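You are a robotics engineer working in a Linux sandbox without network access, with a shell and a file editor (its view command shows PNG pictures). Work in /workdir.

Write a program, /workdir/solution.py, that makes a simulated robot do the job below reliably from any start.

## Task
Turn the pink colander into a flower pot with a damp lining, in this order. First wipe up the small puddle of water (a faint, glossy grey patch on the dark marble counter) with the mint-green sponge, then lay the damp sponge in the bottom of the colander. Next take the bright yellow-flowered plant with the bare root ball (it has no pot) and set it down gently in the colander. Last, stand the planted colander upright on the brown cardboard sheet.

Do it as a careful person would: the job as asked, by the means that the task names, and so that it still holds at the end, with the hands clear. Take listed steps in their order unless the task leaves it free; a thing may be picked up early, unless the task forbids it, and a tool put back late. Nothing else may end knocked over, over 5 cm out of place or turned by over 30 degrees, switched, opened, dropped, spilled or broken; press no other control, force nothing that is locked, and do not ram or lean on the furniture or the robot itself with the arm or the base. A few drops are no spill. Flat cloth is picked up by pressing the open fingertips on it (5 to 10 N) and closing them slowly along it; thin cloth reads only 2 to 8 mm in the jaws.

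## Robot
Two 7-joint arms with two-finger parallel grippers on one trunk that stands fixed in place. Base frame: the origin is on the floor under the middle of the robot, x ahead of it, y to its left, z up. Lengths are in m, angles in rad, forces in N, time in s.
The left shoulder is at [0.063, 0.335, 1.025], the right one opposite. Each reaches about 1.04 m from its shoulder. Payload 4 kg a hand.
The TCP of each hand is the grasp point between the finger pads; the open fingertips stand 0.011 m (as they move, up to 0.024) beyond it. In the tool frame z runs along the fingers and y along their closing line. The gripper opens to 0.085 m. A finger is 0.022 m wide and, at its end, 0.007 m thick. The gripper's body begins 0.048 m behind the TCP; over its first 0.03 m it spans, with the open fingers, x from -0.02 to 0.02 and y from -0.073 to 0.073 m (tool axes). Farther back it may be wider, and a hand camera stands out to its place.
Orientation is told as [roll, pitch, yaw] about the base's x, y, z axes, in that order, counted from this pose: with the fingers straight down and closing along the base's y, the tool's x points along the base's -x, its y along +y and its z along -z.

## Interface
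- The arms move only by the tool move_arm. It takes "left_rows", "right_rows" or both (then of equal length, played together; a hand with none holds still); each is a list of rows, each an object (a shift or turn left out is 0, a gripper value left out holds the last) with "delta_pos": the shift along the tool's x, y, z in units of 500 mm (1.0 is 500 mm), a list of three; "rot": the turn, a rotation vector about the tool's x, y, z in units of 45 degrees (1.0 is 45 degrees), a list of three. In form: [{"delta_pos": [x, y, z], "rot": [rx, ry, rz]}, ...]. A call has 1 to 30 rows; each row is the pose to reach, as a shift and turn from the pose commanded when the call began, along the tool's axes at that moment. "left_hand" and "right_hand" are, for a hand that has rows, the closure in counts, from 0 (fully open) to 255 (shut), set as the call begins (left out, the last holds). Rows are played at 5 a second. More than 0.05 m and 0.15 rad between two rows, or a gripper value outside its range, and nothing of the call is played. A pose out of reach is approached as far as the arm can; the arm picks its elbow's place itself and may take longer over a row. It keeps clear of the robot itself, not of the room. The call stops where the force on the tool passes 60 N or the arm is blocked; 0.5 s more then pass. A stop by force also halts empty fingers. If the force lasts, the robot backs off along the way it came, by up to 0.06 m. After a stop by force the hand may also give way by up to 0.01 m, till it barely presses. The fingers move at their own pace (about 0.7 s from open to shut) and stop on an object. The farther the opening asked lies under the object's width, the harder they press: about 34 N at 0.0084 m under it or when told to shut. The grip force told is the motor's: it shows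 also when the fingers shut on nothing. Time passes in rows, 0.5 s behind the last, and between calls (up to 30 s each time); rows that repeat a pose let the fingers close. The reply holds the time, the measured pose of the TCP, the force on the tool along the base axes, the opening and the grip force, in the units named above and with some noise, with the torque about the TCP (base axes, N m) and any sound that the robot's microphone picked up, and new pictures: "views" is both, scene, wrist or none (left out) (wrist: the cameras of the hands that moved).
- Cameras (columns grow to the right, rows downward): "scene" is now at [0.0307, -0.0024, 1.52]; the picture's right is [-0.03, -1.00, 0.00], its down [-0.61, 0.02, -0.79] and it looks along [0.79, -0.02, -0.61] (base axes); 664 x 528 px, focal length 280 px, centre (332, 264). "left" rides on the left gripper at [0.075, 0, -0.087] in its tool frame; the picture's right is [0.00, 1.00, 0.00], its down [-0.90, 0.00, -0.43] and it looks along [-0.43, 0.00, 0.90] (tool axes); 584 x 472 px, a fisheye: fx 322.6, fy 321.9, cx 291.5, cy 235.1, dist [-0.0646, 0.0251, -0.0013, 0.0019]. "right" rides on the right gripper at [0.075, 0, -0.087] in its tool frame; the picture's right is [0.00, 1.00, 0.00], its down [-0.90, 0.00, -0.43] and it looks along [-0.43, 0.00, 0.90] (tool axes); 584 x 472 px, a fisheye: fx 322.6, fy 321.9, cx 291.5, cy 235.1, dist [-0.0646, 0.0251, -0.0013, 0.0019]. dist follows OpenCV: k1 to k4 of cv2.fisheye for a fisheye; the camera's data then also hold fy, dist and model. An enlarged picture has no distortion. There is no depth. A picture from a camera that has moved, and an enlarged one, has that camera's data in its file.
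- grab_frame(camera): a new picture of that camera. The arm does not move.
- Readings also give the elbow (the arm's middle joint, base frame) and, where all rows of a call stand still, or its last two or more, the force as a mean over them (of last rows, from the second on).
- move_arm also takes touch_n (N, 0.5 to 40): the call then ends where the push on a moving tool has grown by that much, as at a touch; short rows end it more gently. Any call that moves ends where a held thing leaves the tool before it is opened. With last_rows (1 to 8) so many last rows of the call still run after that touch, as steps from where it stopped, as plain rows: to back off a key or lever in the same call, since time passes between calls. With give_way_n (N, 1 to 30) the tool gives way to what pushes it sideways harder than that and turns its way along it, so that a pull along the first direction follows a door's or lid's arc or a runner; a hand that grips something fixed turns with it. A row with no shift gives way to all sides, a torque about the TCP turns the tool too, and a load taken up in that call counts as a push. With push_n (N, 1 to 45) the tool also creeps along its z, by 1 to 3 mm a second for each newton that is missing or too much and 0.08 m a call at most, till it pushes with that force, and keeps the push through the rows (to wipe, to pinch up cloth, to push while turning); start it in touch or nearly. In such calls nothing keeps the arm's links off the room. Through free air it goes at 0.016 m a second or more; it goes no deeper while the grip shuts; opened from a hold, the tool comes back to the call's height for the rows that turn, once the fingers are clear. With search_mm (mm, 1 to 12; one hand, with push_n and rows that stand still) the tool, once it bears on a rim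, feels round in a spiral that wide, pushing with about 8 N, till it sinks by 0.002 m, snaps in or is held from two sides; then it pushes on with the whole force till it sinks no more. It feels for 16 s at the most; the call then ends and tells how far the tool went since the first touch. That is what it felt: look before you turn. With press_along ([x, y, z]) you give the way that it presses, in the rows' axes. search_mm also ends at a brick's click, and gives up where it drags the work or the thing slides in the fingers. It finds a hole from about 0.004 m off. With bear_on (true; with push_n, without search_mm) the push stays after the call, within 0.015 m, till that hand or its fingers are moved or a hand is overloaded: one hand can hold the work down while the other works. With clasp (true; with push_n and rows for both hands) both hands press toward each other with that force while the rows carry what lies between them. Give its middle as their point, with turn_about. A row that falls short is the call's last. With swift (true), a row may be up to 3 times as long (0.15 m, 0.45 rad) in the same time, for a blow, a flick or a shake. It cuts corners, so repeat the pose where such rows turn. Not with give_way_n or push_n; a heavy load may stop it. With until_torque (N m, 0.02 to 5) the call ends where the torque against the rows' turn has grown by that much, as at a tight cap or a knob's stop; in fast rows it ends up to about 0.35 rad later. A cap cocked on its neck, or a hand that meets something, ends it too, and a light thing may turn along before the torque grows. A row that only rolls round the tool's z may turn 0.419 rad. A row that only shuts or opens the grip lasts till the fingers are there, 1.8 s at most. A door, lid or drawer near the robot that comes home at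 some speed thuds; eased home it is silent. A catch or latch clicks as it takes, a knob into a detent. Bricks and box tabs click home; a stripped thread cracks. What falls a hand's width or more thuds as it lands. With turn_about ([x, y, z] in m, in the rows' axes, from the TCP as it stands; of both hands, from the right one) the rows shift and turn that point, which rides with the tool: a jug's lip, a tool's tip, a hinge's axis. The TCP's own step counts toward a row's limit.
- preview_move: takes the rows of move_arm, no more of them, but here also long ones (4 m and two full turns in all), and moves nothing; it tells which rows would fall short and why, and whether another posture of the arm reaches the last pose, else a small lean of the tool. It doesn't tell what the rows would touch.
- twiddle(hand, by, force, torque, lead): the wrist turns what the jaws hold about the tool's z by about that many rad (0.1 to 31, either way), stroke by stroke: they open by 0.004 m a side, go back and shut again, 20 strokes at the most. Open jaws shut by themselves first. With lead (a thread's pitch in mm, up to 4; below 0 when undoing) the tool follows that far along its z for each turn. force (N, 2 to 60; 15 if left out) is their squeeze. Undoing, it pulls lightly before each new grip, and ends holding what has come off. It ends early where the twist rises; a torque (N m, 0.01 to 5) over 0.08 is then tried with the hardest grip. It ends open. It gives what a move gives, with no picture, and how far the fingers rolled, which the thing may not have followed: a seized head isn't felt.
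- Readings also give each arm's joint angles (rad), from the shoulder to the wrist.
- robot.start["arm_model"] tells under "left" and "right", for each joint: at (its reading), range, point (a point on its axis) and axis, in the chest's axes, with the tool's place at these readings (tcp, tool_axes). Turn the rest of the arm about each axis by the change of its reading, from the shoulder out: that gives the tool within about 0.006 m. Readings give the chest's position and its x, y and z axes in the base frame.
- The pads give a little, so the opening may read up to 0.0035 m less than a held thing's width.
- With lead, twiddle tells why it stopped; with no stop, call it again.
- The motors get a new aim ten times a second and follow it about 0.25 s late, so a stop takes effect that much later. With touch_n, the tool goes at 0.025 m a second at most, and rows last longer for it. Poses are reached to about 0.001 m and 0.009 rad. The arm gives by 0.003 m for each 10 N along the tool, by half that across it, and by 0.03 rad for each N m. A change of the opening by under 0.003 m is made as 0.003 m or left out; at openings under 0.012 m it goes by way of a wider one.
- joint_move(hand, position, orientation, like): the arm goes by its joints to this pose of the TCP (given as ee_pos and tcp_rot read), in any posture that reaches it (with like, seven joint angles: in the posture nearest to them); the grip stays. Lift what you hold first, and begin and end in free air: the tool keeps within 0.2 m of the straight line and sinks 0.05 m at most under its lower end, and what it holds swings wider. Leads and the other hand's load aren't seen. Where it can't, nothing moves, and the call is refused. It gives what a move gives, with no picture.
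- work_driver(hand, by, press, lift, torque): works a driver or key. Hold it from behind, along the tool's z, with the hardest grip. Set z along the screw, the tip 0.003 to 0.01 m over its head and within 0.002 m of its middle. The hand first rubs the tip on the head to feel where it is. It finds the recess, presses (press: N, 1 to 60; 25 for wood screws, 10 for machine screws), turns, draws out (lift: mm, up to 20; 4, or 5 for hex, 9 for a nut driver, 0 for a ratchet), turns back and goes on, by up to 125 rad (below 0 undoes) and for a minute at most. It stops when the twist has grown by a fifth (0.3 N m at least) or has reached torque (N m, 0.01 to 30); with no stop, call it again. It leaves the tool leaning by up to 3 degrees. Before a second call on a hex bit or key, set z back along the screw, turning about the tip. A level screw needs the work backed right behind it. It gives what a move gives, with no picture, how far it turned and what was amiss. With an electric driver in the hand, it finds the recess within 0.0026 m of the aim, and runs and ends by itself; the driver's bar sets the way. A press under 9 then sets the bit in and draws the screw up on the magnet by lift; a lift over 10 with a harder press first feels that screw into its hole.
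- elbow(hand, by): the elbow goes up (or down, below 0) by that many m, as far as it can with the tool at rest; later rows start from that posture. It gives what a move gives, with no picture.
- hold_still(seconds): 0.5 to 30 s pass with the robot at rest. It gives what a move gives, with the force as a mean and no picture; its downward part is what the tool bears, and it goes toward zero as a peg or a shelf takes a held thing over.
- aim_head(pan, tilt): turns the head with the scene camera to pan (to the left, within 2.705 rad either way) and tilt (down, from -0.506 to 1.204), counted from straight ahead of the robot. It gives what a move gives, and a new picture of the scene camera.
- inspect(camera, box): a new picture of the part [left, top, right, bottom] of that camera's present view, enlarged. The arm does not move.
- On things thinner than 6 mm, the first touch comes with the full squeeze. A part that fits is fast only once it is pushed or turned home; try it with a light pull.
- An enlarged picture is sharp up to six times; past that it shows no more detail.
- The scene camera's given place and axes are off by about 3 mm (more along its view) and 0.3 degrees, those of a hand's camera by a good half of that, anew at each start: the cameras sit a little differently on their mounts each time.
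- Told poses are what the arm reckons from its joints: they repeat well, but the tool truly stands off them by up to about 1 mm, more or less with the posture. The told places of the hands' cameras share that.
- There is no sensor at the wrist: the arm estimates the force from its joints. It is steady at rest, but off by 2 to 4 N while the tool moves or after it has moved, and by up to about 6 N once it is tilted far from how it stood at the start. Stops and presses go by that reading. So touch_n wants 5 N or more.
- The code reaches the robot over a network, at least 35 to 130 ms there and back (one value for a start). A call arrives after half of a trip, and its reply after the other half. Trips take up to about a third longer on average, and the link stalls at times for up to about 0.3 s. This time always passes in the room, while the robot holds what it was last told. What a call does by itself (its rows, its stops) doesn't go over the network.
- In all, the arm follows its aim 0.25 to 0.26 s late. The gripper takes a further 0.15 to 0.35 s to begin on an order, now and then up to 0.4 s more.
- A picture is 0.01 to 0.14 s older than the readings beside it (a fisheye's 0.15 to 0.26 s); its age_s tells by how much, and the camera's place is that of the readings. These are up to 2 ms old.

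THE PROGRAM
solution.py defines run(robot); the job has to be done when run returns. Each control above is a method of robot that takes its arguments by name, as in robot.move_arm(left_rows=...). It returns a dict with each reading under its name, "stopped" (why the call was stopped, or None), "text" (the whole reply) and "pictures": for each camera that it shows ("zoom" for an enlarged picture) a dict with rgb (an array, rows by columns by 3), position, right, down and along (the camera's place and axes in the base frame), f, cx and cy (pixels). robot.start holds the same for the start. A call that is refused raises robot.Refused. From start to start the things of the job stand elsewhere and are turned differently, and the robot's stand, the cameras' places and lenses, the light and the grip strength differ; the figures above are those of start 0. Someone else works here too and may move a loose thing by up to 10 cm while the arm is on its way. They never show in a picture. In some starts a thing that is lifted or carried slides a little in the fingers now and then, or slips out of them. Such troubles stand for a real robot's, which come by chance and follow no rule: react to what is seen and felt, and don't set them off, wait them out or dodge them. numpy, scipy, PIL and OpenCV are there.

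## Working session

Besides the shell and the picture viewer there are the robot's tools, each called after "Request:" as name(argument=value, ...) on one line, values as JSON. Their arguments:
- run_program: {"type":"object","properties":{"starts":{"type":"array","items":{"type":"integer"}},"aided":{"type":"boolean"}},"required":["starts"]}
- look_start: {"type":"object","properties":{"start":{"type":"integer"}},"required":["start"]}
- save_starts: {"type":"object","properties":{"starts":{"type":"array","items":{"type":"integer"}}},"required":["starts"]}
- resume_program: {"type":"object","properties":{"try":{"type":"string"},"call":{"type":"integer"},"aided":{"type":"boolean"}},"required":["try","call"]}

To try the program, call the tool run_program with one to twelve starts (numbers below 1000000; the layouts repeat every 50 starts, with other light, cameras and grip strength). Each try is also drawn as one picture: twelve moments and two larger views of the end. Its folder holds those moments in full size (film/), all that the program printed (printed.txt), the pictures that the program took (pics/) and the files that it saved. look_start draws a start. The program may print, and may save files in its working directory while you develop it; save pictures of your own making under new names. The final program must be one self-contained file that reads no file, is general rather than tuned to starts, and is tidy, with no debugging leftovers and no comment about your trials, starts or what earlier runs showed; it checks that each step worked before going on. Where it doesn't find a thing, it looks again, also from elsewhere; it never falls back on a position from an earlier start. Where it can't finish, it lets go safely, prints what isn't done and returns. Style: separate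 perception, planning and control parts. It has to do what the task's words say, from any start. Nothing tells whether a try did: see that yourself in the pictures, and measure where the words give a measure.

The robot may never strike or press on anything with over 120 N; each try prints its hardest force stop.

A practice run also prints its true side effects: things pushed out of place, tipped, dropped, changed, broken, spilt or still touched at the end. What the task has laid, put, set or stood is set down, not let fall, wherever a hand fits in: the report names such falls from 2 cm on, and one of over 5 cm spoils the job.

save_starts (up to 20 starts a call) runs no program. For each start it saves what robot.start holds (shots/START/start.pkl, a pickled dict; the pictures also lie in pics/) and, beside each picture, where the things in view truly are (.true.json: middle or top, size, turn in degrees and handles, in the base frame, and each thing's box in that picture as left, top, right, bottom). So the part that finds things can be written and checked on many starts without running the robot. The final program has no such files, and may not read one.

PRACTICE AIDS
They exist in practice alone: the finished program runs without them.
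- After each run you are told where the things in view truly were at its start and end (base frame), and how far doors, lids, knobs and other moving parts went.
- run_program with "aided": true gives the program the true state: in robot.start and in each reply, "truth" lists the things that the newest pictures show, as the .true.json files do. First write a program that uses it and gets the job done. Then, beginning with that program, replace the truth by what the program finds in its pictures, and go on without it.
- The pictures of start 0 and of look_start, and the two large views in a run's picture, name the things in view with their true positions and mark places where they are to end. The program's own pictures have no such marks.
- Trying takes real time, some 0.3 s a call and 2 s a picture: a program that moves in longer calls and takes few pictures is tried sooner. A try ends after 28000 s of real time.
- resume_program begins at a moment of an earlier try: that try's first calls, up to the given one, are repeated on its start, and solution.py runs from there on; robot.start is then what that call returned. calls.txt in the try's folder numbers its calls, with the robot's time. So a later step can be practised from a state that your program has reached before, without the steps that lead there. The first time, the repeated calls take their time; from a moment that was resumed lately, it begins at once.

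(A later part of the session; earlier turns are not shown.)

View /workdir/work/a.png

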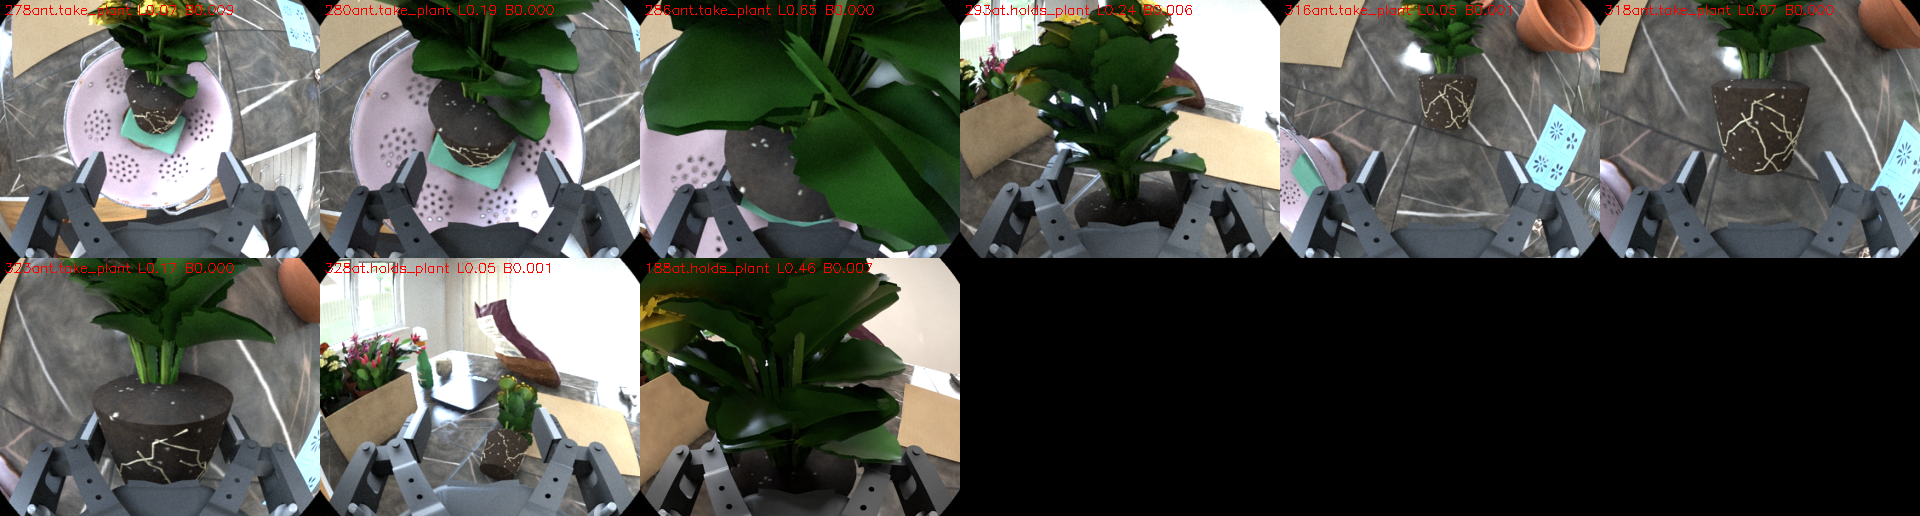

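```bash
cd /workdir/work; wc -l src/*.py; cat build.sh; cat src/a_head.py
```

```text
  136 src/a_head.py
  497 src/b_see.py
  370 src/c_plan.py
  130 src/d_ctl.py
  479 src/e_job.py
 1612 total
#!/bin/sh
cd /workdir/work && cat src/a_head.py src/b_see.py src/c_plan.py src/d_ctl.py src/e_job.py "$@" > ../solution.py && python -c "import ast;ast.parse(open('../solution.py').read())" && wc -l ../solution.py
"""Wipe up the puddle, line the colander with the sponge, plant it and stand it on the cardboard."""
from collections import Counter
from dataclasses import dataclass
from functools import lru_cache
from typing import Callable

import cv2
import numpy as np
from scipy.optimize import minimize
from scipy.spatial.transform import Rotation

# ------------------------------------------------------------------ the things and their measures

COUNTER = 0.91                  # height of the work top
WORK_AREA = (0.30, 1.06, -0.66, 0.62)   # x and y bounds of what the arms can work on

SPONGE_LENGTH, SPONGE_WIDTH, SPONGE_HEIGHT = 0.096, 0.064, 0.024
SHEET_LENGTH, SHEET_WIDTH, SHEET_HEIGHT = 0.36, 0.30, 0.003

RIM_RADIUS, RIM_HEIGHT = 0.1205, 0.130
HANDLE_REACH, HANDLE_HALF, HANDLE_HEIGHT = 0.1365, 0.027, 0.1245
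FOOT_RADIUS = 0.072
LINING_HEIGHT = 0.041           # underside of the sponge in the colander, over the colander's foot
BED_HEIGHT = 0.059              # and its top, once the plant weighs on it

BALL_FOOT, BALL_TOP, BALL_HEIGHT = 0.033, 0.0425, 0.070     # radii and height of the root ball
LEAF_REACH, BLOOM_REACH = 0.10, 0.16        # from the ball's middle to the leaves and to the flowers
CROWN_RADIUS = 0.08
UPRIGHT = np.radians(18)        # a plant that leans less than this stands
LYING = np.radians(81)          # the lean of a plant that lies on the counter

UP = np.array([0.0, 0.0, 1.0])


# ------------------------------------------------------------------ geometry

def level(angle):
    """The level unit vector (or vectors) with that bearing."""
    return np.stack([np.cos(angle), np.sin(angle), np.zeros_like(angle)], -1)


def bearing(vector):
    return float(np.arctan2(vector[1], vector[0]))


def wrap(angle, period=2 * np.pi):
    return (angle + period / 2) % period - period / 2


def at_height(point, z):
    return np.array([point[0], point[1], z], float)


def gap(a, b):
    """Level distance between two points."""
    return float(np.hypot(a[0] - b[0], a[1] - b[1]))


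def unit(vector):
    return vector / max(np.linalg.norm(vector), 1e-9)


def cheapest_first(options):
    """Pairs of cost and option, in the order of their cost."""
    return sorted(options, key=lambda entry: entry[0])


def best_of(options):
    """The option of least cost, or None."""
    return cheapest_first(options)[0][1] if options else None


def turn(axis, angle):
    return Rotation.from_euler(axis, angle).as_matrix()


def angle_between(a, b):
    """Size of the turn between two orientations."""
    return float(Rotation.from_matrix(a.T @ b).magnitude())


def tilt_to(axis):
    """The shortest turn that takes the vertical to that axis."""
    return Rotation.from_rotvec(unit(np.cross(UP, axis)) * np.arccos(np.clip(axis[2], -1, 1))).as_matrix()


FINGERS_DOWN = np.diag([1.0, -1.0, -1.0])       # hand camera ahead, jaws closing sideways


def hand_axes(heading, lean=0.0, roll=0.0):
    """Tool axes with the fingers swung from straight down toward the heading by lean."""
    return turn('z', heading) @ turn('y', -lean) @ FINGERS_DOWN @ turn('z', roll)


@dataclass
class Pose:
    """Place and axes of a tool."""
    point: np.ndarray
    axes: np.ndarray

    def shifted(self, shift):
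        return Pose(self.point + shift, self.axes)

    def raised_to(self, z):
        return Pose(at_height(self.point, z), self.axes)

    def backed(self, distance):
        return self.shifted(-distance * self.axes[:, 2])

    def tipped(self, angle):
        """Turned about the jaws' closing line, the fingers toward the hand's camera."""
        return Pose(self.point, self.axes @ turn('y', angle))

    def toward(self, other, share):
        whole = Rotation.from_matrix(self.axes.T @ other.axes).as_rotvec()
        return Pose(self.point + share * (other.point - self.point),
                    self.axes @ Rotation.from_rotvec(share * whole).as_matrix())


@dataclass
class Spot:
    """Where a thing stands: the middle of its underside, and the bearing of its long axis if known."""
    place: np.ndarray
    yaw: float = None


@dataclass
class Plant:
    """The middle of the root ball, and the direction from there to the flowers."""
    ball: np.ndarray
    axis: np.ndarray

    @property
    def tilt(self):
        return float(np.arccos(np.clip(self.axis[2], -1, 1)))
```

```bash
cd /workdir/work; cat src/e_job.py
```

```text
# ------------------------------------------------------------------ the job

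ATTEMPTS = 15
SPONGE_SQUEEZE, BALL_SQUEEZE = 0.052, 0.070     # openings asked of the jaws
BALL_PRELOAD = 0.003    # the jaws hold the tapered ball this far under its width, so that they cannot squeeze it out


@dataclass
class Load:
    """What a hand holds, and the hand's way from free air to where it can set that down again."""
    thing: str
    side: str
    way: list = ()
    pitch: float = 0.0              # of the plant away from the hand, as it was gripped
    width: float = None             # of the root ball, where it was gripped
    slide: Callable = None          # measures how the root ball has moved in the jaws since


class Job:
    """The steps of the job. Each looks before it acts, checks what it did, and raises Setback otherwise."""

    def __init__(self, robot):
        self.rig = Rig(robot)
        self.load = None
        self.puddle = self.colander = self.plant = self.sheet = None
        self.dry = self.lined = self.planted = False
        self.upset = False              # the last step was broken off
        self.lining_yaw = None          # of the sponge, as long as it is known to lie squarely in the colander
        self.bench = None               # where the colander was lined
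        self.head_error = np.zeros(3)   # of the scene camera at the colander, as a hand's camera shows it

    def next_step(self):
        """Look at the counter and tell which step is due; None once the job is done."""
        if self.upset:
            self.retreat()
            self.upset = False
        self.survey()
        if not self.dry:
            return self.wipe
        if not self.lined:
            return self.line
        self.sheet = self.search('cardboard sheet', find_sheet)
        self.locate_plant()
        self.planted = self.plant.tilt < UPRIGHT and gap(self.plant.ball, self.colander.place) < RIM_RADIUS
        if self.planted:
            return None if on_sheet(self.sheet, self.colander.place, FOOT_RADIUS + 0.015) else self.stand
        if self.colander.place[0] > self.bench[0] + 0.12:
            return self.fetch
        if self.plant.tilt > UPRIGHT:
            return self.raise_plant
        return self.line if self.lining_yaw is None else self.pot

    def left_to_do(self):
        steps = ['wipe up the puddle', 'lay the sponge in the colander', 'set the plant in the colander',
                 'stand the colander on the cardboard']
        return steps[self.dry + self.lined + self.planted:]

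    # ---- letting go

    def put_down(self, rest):
        """Lower what the hand holds toward that pose until it bears, and leave it the way that the hand came."""
        rig, side, way = self.rig, self.load.side, self.load.way
        if rig.pose(side).point[2] > rest.point[2] + 0.05:
            rig.move(side, rest.shifted(0.04 * UP), step=0.012, spin=0.05)
        rig.feel(side, rest.shifted(-0.008 * UP), touch=9)
        rig.grip(side, JAW_SPAN)
        self.load = None
        rig.move(side, *way[-2::-1], step=0.008)

    def put_plant_down(self):
        """Stand the held plant on the counter; the hand makes up for any pitch of the plant in the jaws."""
        rig, side, rest = self.rig, self.load.side, self.load.way[-1]
        if gap(rig.pose(side).point, rest.point) > 0.03:
            rig.move(side, cradled(rig.pose(side), 0.0), cradled(rest), spin=0.05)
        if rig.pose(side).point[2] > rest.point[2] + 0.1:
            rig.move(side, rest.shifted(0.09 * UP).tipped(CRADLE))
        if self.holds_plant():
            slide = self.load.slide and self.load.slide()
            pitch = self.load.pitch + (np.radians(5) if slide is None else slide[2])
            self.put_down(rest.tipped(np.clip(pitch, 0, np.radians(14))))

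    def retreat(self):
        """After a setback: set down anything but the sponge, and draw the hands out of the work."""
        if self.load and self.load.thing == 'colander':
            self.set_colander_down()
        elif self.load and self.load.thing == 'plant' and self.holds_plant():
            self.put_plant_down()
        for side in SHOULDER:
            pose = self.rig.pose(side)
            if pose.point[2] < CARRY_HEIGHT + 0.01:
                self.rig.play(side, [pose.backed(0.06).shifted(0.04 * UP)], 0.012)

    def lay_sponge_back(self):
        if self.load and self.load.thing == 'sponge':
            self.rig.travel(self.load.side, self.load.way[0], self.posts())
            self.put_down(self.load.way[-1])

    def give_up(self):
        """Leave the hands empty and clear, as far as that can be done safely."""
        for act in (self.retreat, self.lay_sponge_back, self.clear_hands):
            try:
                act()
            except Setback as setback:
                print(f'Setback: {setback}.')

    # ---- looking

    def posts(self):
        return (colander_posts(self.colander) if self.colander else []) + (plant_posts(self.plant) if self.plant else [])

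    def free_hands(self):
        return [side for side in SHOULDER if self.load is None or side != self.load.side]

    def views(self):
        """Ever more views of the counter: from the head, then from the free hands."""
        for pan in (0.0, 0.45, -0.45):
            yield self.rig.look_round(pan)
        for side in self.free_hands():
            for direction in (0.0, -0.7 * OUTWARD[side]):
                self.rig.travel(side, outstretched(side, direction, 0.5, 1.27, 0.75), self.posts())
                view = self.rig.look(side)
                self.rig.park(side, self.posts())
                yield view

    def search(self, name, finder):
        for view in self.views():
            found = finder(view)
            if found is not None:
                return found
        raise Setback(f'the {name} was not found')

    def clear_hands(self):
        for side in self.free_hands():
            self.rig.park(side, self.posts())
            self.rig.open(side)

    def survey(self):
        """Clear the view, and find the colander and the plant, which the arms have to go round."""
        self.clear_hands()
        floor = self.colander.place[2] if self.colander else COUNTER
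        rough = self.search('colander', lambda view: find_rim(view, floor=floor))
        view = self.rig.zoom(rough + 0.1 * UP, 0.18)
        place = find_rim(view, rough, floor)
        place = rough if place is None else place
        self.colander = Spot(place - self.head_error, find_handles(view, place))
        bloom = find_bloom(self.rig.overview)
        self.plant = None if bloom is None else Plant(bloom - BLOOM_REACH * UP, UP)

    def locate_colander(self, side):
        """The colander's exact place, from a hand over it."""
        expected = self.colander.place
        place = find_rim(self.rig.look(side), expected, expected[2])
        if place is None or gap(place, expected) > 0.022:
            raise Setback('the colander has been moved')
        self.colander.place = place
        return place

    def watch_counter(self, side, point):
        """Two views of a place on the counter, from the head and from that hand."""
        heading = bearing(point - SHOULDER[side]) - 0.35 * OUTWARD[side]
        lookout = Pose(point - 0.22 * level(heading) + 0.17 * UP, hand_axes(heading, np.radians(36)))
        self.rig.travel(side, lookout, self.posts())
        return [self.rig.zoom(point, 0.17), self.rig.look(side)]

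    def inspect_puddle(self, view):
        """The puddle that this view shows, if it also looks wet from nearby; or None."""
        for rough in wet_patches([view]):
            if wet_patches([view, self.rig.zoom(rough, 0.17)], rough):
                side = min(SHOULDER, key=lambda arm: gap(SHOULDER[arm], rough))
                patches = wet_patches(self.watch_counter(side, rough), rough)
                self.rig.park(side, self.posts())
                if patches:
                    return patches[0]
        return None

    # ---- the sponge

    def locate_sponge(self, view, near=None):
        """The sponge in the colander, on its bottom or some way up its wall, or else on the counter."""
        for rise in (0.0, 0.012, 0.024):
            inside = find_sponge(view, self.colander.place, COUNTER + LINING_HEIGHT + rise)
            if inside is not None and gap(inside.place, self.colander.place) < 0.07:
                return Spot(inside.place - rise * UP, inside.yaw)       # the fingers feel their way down to it
        return find_sponge(view, near)

    def take_sponge(self):
        rig = self.rig
        sponge = self.search('sponge', self.locate_sponge)
        inside = sponge.place[2] > COUNTER
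        plan = plan_sponge_grasp(sponge, [] if inside else self.posts())
        if plan is None:
            raise Setback('no hand can get at the sponge')
        side, grasp = plan
        rig.travel(side, grasp.backed(0.15), self.posts())
        for height in (0.06, 0.03):
            seen = self.locate_sponge(rig.look(side), sponge.place)
            if seen is None or gap(seen.place, sponge.place) > (0.05 if inside else 0.025):
                raise Setback('the sponge is no longer where it was seen')
            grasp = Pose(seen.place + SPONGE_GRIP * UP, turn('z', wrap(seen.yaw - sponge.yaw, np.pi)) @ grasp.axes)
            sponge = seen
            rig.move(side, grasp.backed(height), step=0.018)
        if rig.feel(side, grasp) and rig.pose(side).point[2] > grasp.point[2] + (0.025 if inside else 0.008):
            raise Setback('the fingers landed on the sponge')
        self.load = Load('sponge', side, [grasp.backed(0.14), grasp])
        rig.grip(side, SPONGE_SQUEEZE)
        rig.move(side, grasp.shifted((0.14 if inside else 0.04) * UP), step=0.014)
        self.check_sponge()

    def check_sponge(self):
        side = self.load.side
        if not sponge_in_jaws(self.rig.look(side), self.rig.pose(side)):
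            self.load = None
            raise Setback('the sponge is not in the hand')

    def wipe(self):
        rig = self.rig
        if self.puddle is None:
            self.puddle = self.search('puddle', self.inspect_puddle)
        if self.load is None:
            self.take_sponge()
        side = self.load.side
        ends = plan_stroke(side, self.puddle, self.posts())
        if ends is None:
            raise Setback('there is no room to wipe')
        across = 0.012 * ends[0].axes[:, 0]
        corners = [ends[0].shifted(across), ends[1].shifted(across), ends[1].shifted(-across), ends[0].shifted(-across)]
        rig.travel(side, corners[0].shifted(0.06 * UP), self.posts())
        rig.move(side, corners[0].shifted(0.025 * UP))
        self.check_sponge()
        if not rig.feel(side, corners[0].shifted(-0.012 * UP), touch=5):
            raise Setback('the sponge did not meet the counter')
        z = rig.pose(side).point[2]
        stopped = rig.play(side, [corner.raised_to(z) for corner in corners[1:]], 0.012, push_n=5)
        if stopped:
            raise Setback(stopped)
        rig.move(side, rig.pose(side).shifted(0.06 * UP), step=0.015)
        self.check_sponge()
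        rest = wet_patches(self.watch_counter(side, self.puddle), self.puddle, size=0.014)
        if rest:
            self.puddle = rest[0]
            raise Setback('some water is left')
        self.dry = True

    def line(self):
        rig = self.rig
        if self.load is None:
            self.take_sponge()
        side = self.load.side
        heading = plan_release_heading('right', self.colander)
        if heading is None:
            raise Setback('the colander is out of reach')
        above = min((Pose(self.colander.place + 0.2 * UP, hand_axes(heading + half)) for half in (0, np.pi)),
                    key=lambda pose: twist(side, pose))
        rig.travel(side, above, self.posts())
        self.check_sponge()
        expected = self.colander.place
        place = self.locate_colander(side)
        self.head_error = self.head_error + expected - place
        down = Pose(place + (LINING_HEIGHT + SPONGE_GRIP) * UP, above.axes)
        rig.move(side, down.shifted(0.09 * UP), down.shifted(0.02 * UP), step=0.015)
        rig.feel(side, down.shifted(-0.012 * UP), touch=5)
        rig.grip(side, SPONGE_WIDTH + 0.012)
        self.load = None
        rig.move(side, down.shifted(0.04 * UP), down.shifted(0.135 * UP), step=0.02)
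        lining = find_sponge(rig.look(side), place, COUNTER + LINING_HEIGHT)
        if lining is None or gap(lining.place, place) > 0.01 or abs(wrap(lining.yaw - heading, np.pi)) > 0.3:
            raise Setback('the sponge does not lie squarely in the bottom of the colander')
        self.lined, self.lining_yaw, self.bench = True, lining.yaw, place

    # ---- the plant

    def inspect_plant(self, view):
        """The plant that this view shows, from closer looks by the head and by one or both hands; or None."""
        rig = self.rig
        near = find_crown(view)
        if near is None:
            return None
        from_head = rig.zoom(near, 0.32)
        best, plant = FAIR_FIT, None
        for side, lookout in plan_lookouts(near, rig.overview.origin):
            rig.travel(side, lookout, self.posts())
            from_hand = rig.look(side)
            rig.park(side, self.posts())
            likeness, seen = find_plant([from_head, from_hand], near, self.colander.place)
            if likeness > best:
                best, plant = likeness, seen
            if best > GOOD_FIT:
                break
        return plant

    def locate_plant(self):
        plant = self.search('plant', self.inspect_plant)
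        if plant.tilt < UPRIGHT and gap(plant.ball, self.colander.place) > RIM_RADIUS:
            floor = self.sheet.place[2] if on_sheet(self.sheet, plant.ball, 0.0) else COUNTER
            plant = Plant(at_height(plant.ball, floor + BALL_HEIGHT / 2), UP)
        self.plant = plant

    def take_plant(self, side, heading, flatter=0.0):
        """Lift the plant by its root ball."""
        rig = self.rig
        rig.travel(side, ball_way(self.plant, heading, flatter)[0], self.posts())
        for _ in range(2):
            plant, fit = fit_ball(rig.look(side), self.plant)
            if fit < (0.3 if plant.tilt > UPRIGHT else 0.4):
                raise Setback('the plant is no longer where it was seen')
            if plant.tilt > UPRIGHT:
                heading += bearing(plant.axis) - bearing(self.plant.axis)
            self.plant, way = plant, ball_way(plant, heading, flatter)
            rig.move(side, way[1])
        rig.feel(side, *way[2:], touch=12)
        rig.expect(side, way[-1])
        self.load = Load('plant', side, way, flatter)
        if not self.grip_ball():
            raise Setback('the jaws missed the root ball')
        first, grasp = rig.look(side), rig.pose(side)
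        self.load.width = rig.opening(side)
        self.load.slide = lambda: ball_slide(first, rig.look(side), plant, grasp)
        rig.move(side, grasp.shifted(0.012 * UP), step=0.005)
        rig.move(side, *lift_way(plant, grasp), step=0.016)

    def grip_ball(self):
        """Close the jaws on the root ball and ease them; tells whether there is a ball between them."""
        rig, side = self.rig, self.load.side
        rig.grip(side, BALL_SQUEEZE)
        if rig.opening(side) < BALL_SQUEEZE + BALL_PRELOAD:
            self.load = None
            rig.grip(side, JAW_SPAN)
            return False
        rig.grip(side, rig.opening(side) - BALL_PRELOAD)
        return True

    def holds_plant(self):
        """Whether the root ball still keeps the jaws apart. In doubt they are closed anew, but not on the crown."""
        rig, side = self.rig, self.load.side
        if rig.opening(side) > rig.asked[side] + 0.0012:
            return True
        if not faces_flowers(rig.look(side)):
            return self.grip_ball()
        self.load = None
        rig.grip(side, JAW_SPAN)
        return False

    def check_plant(self):
        if not self.holds_plant():
            raise Setback('the plant is not in the hand')
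        slide = self.load.slide()
        same_width = abs(self.rig.opening(self.load.side) - self.load.width) < 0.0003
        if not (same_width if slide is None else fit_for_planting(slide)):
            raise Setback('the plant has slid in the jaws')

    def raise_plant(self):
        """Take up the fallen plant, and stand it on a bare place."""
        inside = gap(self.plant.ball, self.colander.place) < RIM_RADIUS
        for side, heading, flatter in plan_fallen_grasps(self.plant, (wall_posts if inside else colander_posts)(self.colander)):
            plan = plan_standing_place(side, bare_places(self.rig.overview, self.plant), self.colander)
            if plan is not None:
                break
        else:
            raise Setback('no hand can get at the fallen plant')
        if inside:
            self.lining_yaw = None
        self.take_plant(side, heading, flatter)
        self.load.way = ball_way(*plan)
        self.rig.travel(side, cradled(self.load.way[-1]), colander_posts(self.colander), HAND_WITH_PLANT)
        self.plant = plan[0]
        self.put_plant_down()

    def pot(self):
        rig, side = self.rig, 'right'
        approach = plan_standing_grasp(self.plant, colander_posts(self.colander))
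        if approach is None:
            raise Setback('the hand cannot get at the root ball')
        heading = plan_release_heading(side, self.colander, self.lining_yaw)
        if heading is None:
            raise Setback('the colander is out of reach')
        release = release_pose(self.colander, heading)
        self.take_plant(side, approach)
        self.check_plant()
        rig.move(side, plan_hover(side, rig.pose(side), release), step=0.022, spin=0.05)
        self.check_plant()
        seen = self.colander.place + self.head_error
        if colander_strays(rig.zoom(seen + 0.08 * UP, 0.27), seen):
            raise Setback('the colander has been moved')
        rig.move(side, release.shifted(0.06 * UP), release.shifted(0.016 * UP), step=0.01, spin=0.04)
        if rig.feel(side, release):
            rig.feel(side, over_rim(release, rig.pose(side).point[2] - release.point[2]), step=0.002)
        if rig.pose(side).point[2] > release.point[2] + 0.004:
            raise Setback('the plant cannot be lowered onto the lining')
        self.check_plant()
        self.leave_plant()

    def leave_plant(self):
        """Open the jaws and draw them out of the colander, so slowly that the plant rights itself against the hand."""
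        rig, side = self.rig, self.load.side
        clear = drawn_out(rig.pose(side))
        prop = clear.backed(0.032)
        load, self.load = self.load, None
        self.plant = resting_plant(self.colander.place, np.zeros(2), self.colander.place)
        rig.grip(side, JAW_SPAN)
        rig.move(side, clear, prop, step=0.006, spin=0.03)
        rig.feel(side, prop.shifted(-0.02 * UP), step=0.002)      # a touch on the rim lets the plant settle
        rig.call('hold_still', seconds=1.0)
        rig.move(side, prop, clear.backed(0.05), step=0.004)
        if not faces_flowers(rig.look(side)):
            self.load = load
            if self.grip_ball():
                raise Setback('the root ball has stuck in the jaws')
        rig.move(side, clear.backed(0.13), step=0.012)
        rig.move(side, clear.backed(0.13).shifted(0.1 * UP - 0.02 * level(bearing(clear.axes[:, 2]))))

    # ---- the colander

    def carry_colander(self, goal):
        """Take the colander by its wall, carry it just clear of the counter, and set it down at the goal."""
        rig = self.rig
        if self.colander.yaw is None:
            self.colander.yaw = bearing(self.colander.place - rig.overview.origin)
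        plan = plan_colander_grasp(self.colander, goal, [] if self.planted else plant_posts(self.plant))
        if plan is None:
            raise Setback("no hand can get at the colander's wall")
        side, heading, roll = plan
        grasp = wall_pose(self.colander.place, heading, roll)
        rig.grip(side, 0.045)
        rig.travel(side, grasp.backed(0.12), self.posts())
        grasp = wall_pose(self.locate_colander(side), heading, roll)
        rig.move(side, grasp.backed(0.06), step=0.015)
        if rig.feel(side, grasp):
            raise Setback("the fingers met the colander's rim")
        self.load = Load('colander', side)
        rig.grip(side, 0.0)
        rig.move(side, grasp.shifted(0.018 * UP), step=0.004)
        if rig.opening(side) < 0.0015:
            raise Setback("the colander's wall is not in the jaws")
        down, _ = plan_set_down(side, goal, roll)
        rig.move(side, down.shifted(0.016 * UP), step=0.014, spin=0.04)
        rig.look(side) #DEV
        self.set_colander_down(goal[2])

    def set_colander_down(self, floor=COUNTER):
        rig, side = self.rig, self.load.side
        pose = rig.pose(side)
        rig.feel(side, pose.raised_to(floor + WALL_GRIP - 0.002), touch=9)
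        rig.grip(side, 0.04)
        self.load, self.lining_yaw = None, None
        self.colander = Spot(at_height(pose.point + WALL_RADIUS * level(bearing(pose.axes[:, 2])), floor))
        self.plant = resting_plant(self.colander.place, np.zeros(2), self.colander.place)
        rig.move(side, rig.pose(side).backed(0.08), step=0.012)

    def stand(self):
        self.carry_colander(self.sheet.place)

    def fetch(self):
        """Bring the colander back to where the hands can work in it."""
        self.carry_colander(self.bench)


def run(robot):
    job = Job(robot)
    tries = Counter()
    while True:
        step = job.next_step
        try:
            step = job.next_step()
            if step is None:
                print('The job is done.')
                return
            tries[step] += 1
            if tries[step] <= ATTEMPTS:
                step()
        except Setback as setback:
            print(f'Setback: {setback}.')
            job.upset = True
            print(f'   at {SPY.n} {SPY.tag}') #DEV
            tries[job.next_step] += step == job.next_step
        if max(tries.values()) > ATTEMPTS:
            job.give_up()
            print('Not done:', '; '.join(job.left_to_do()) + '.')
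            return
```

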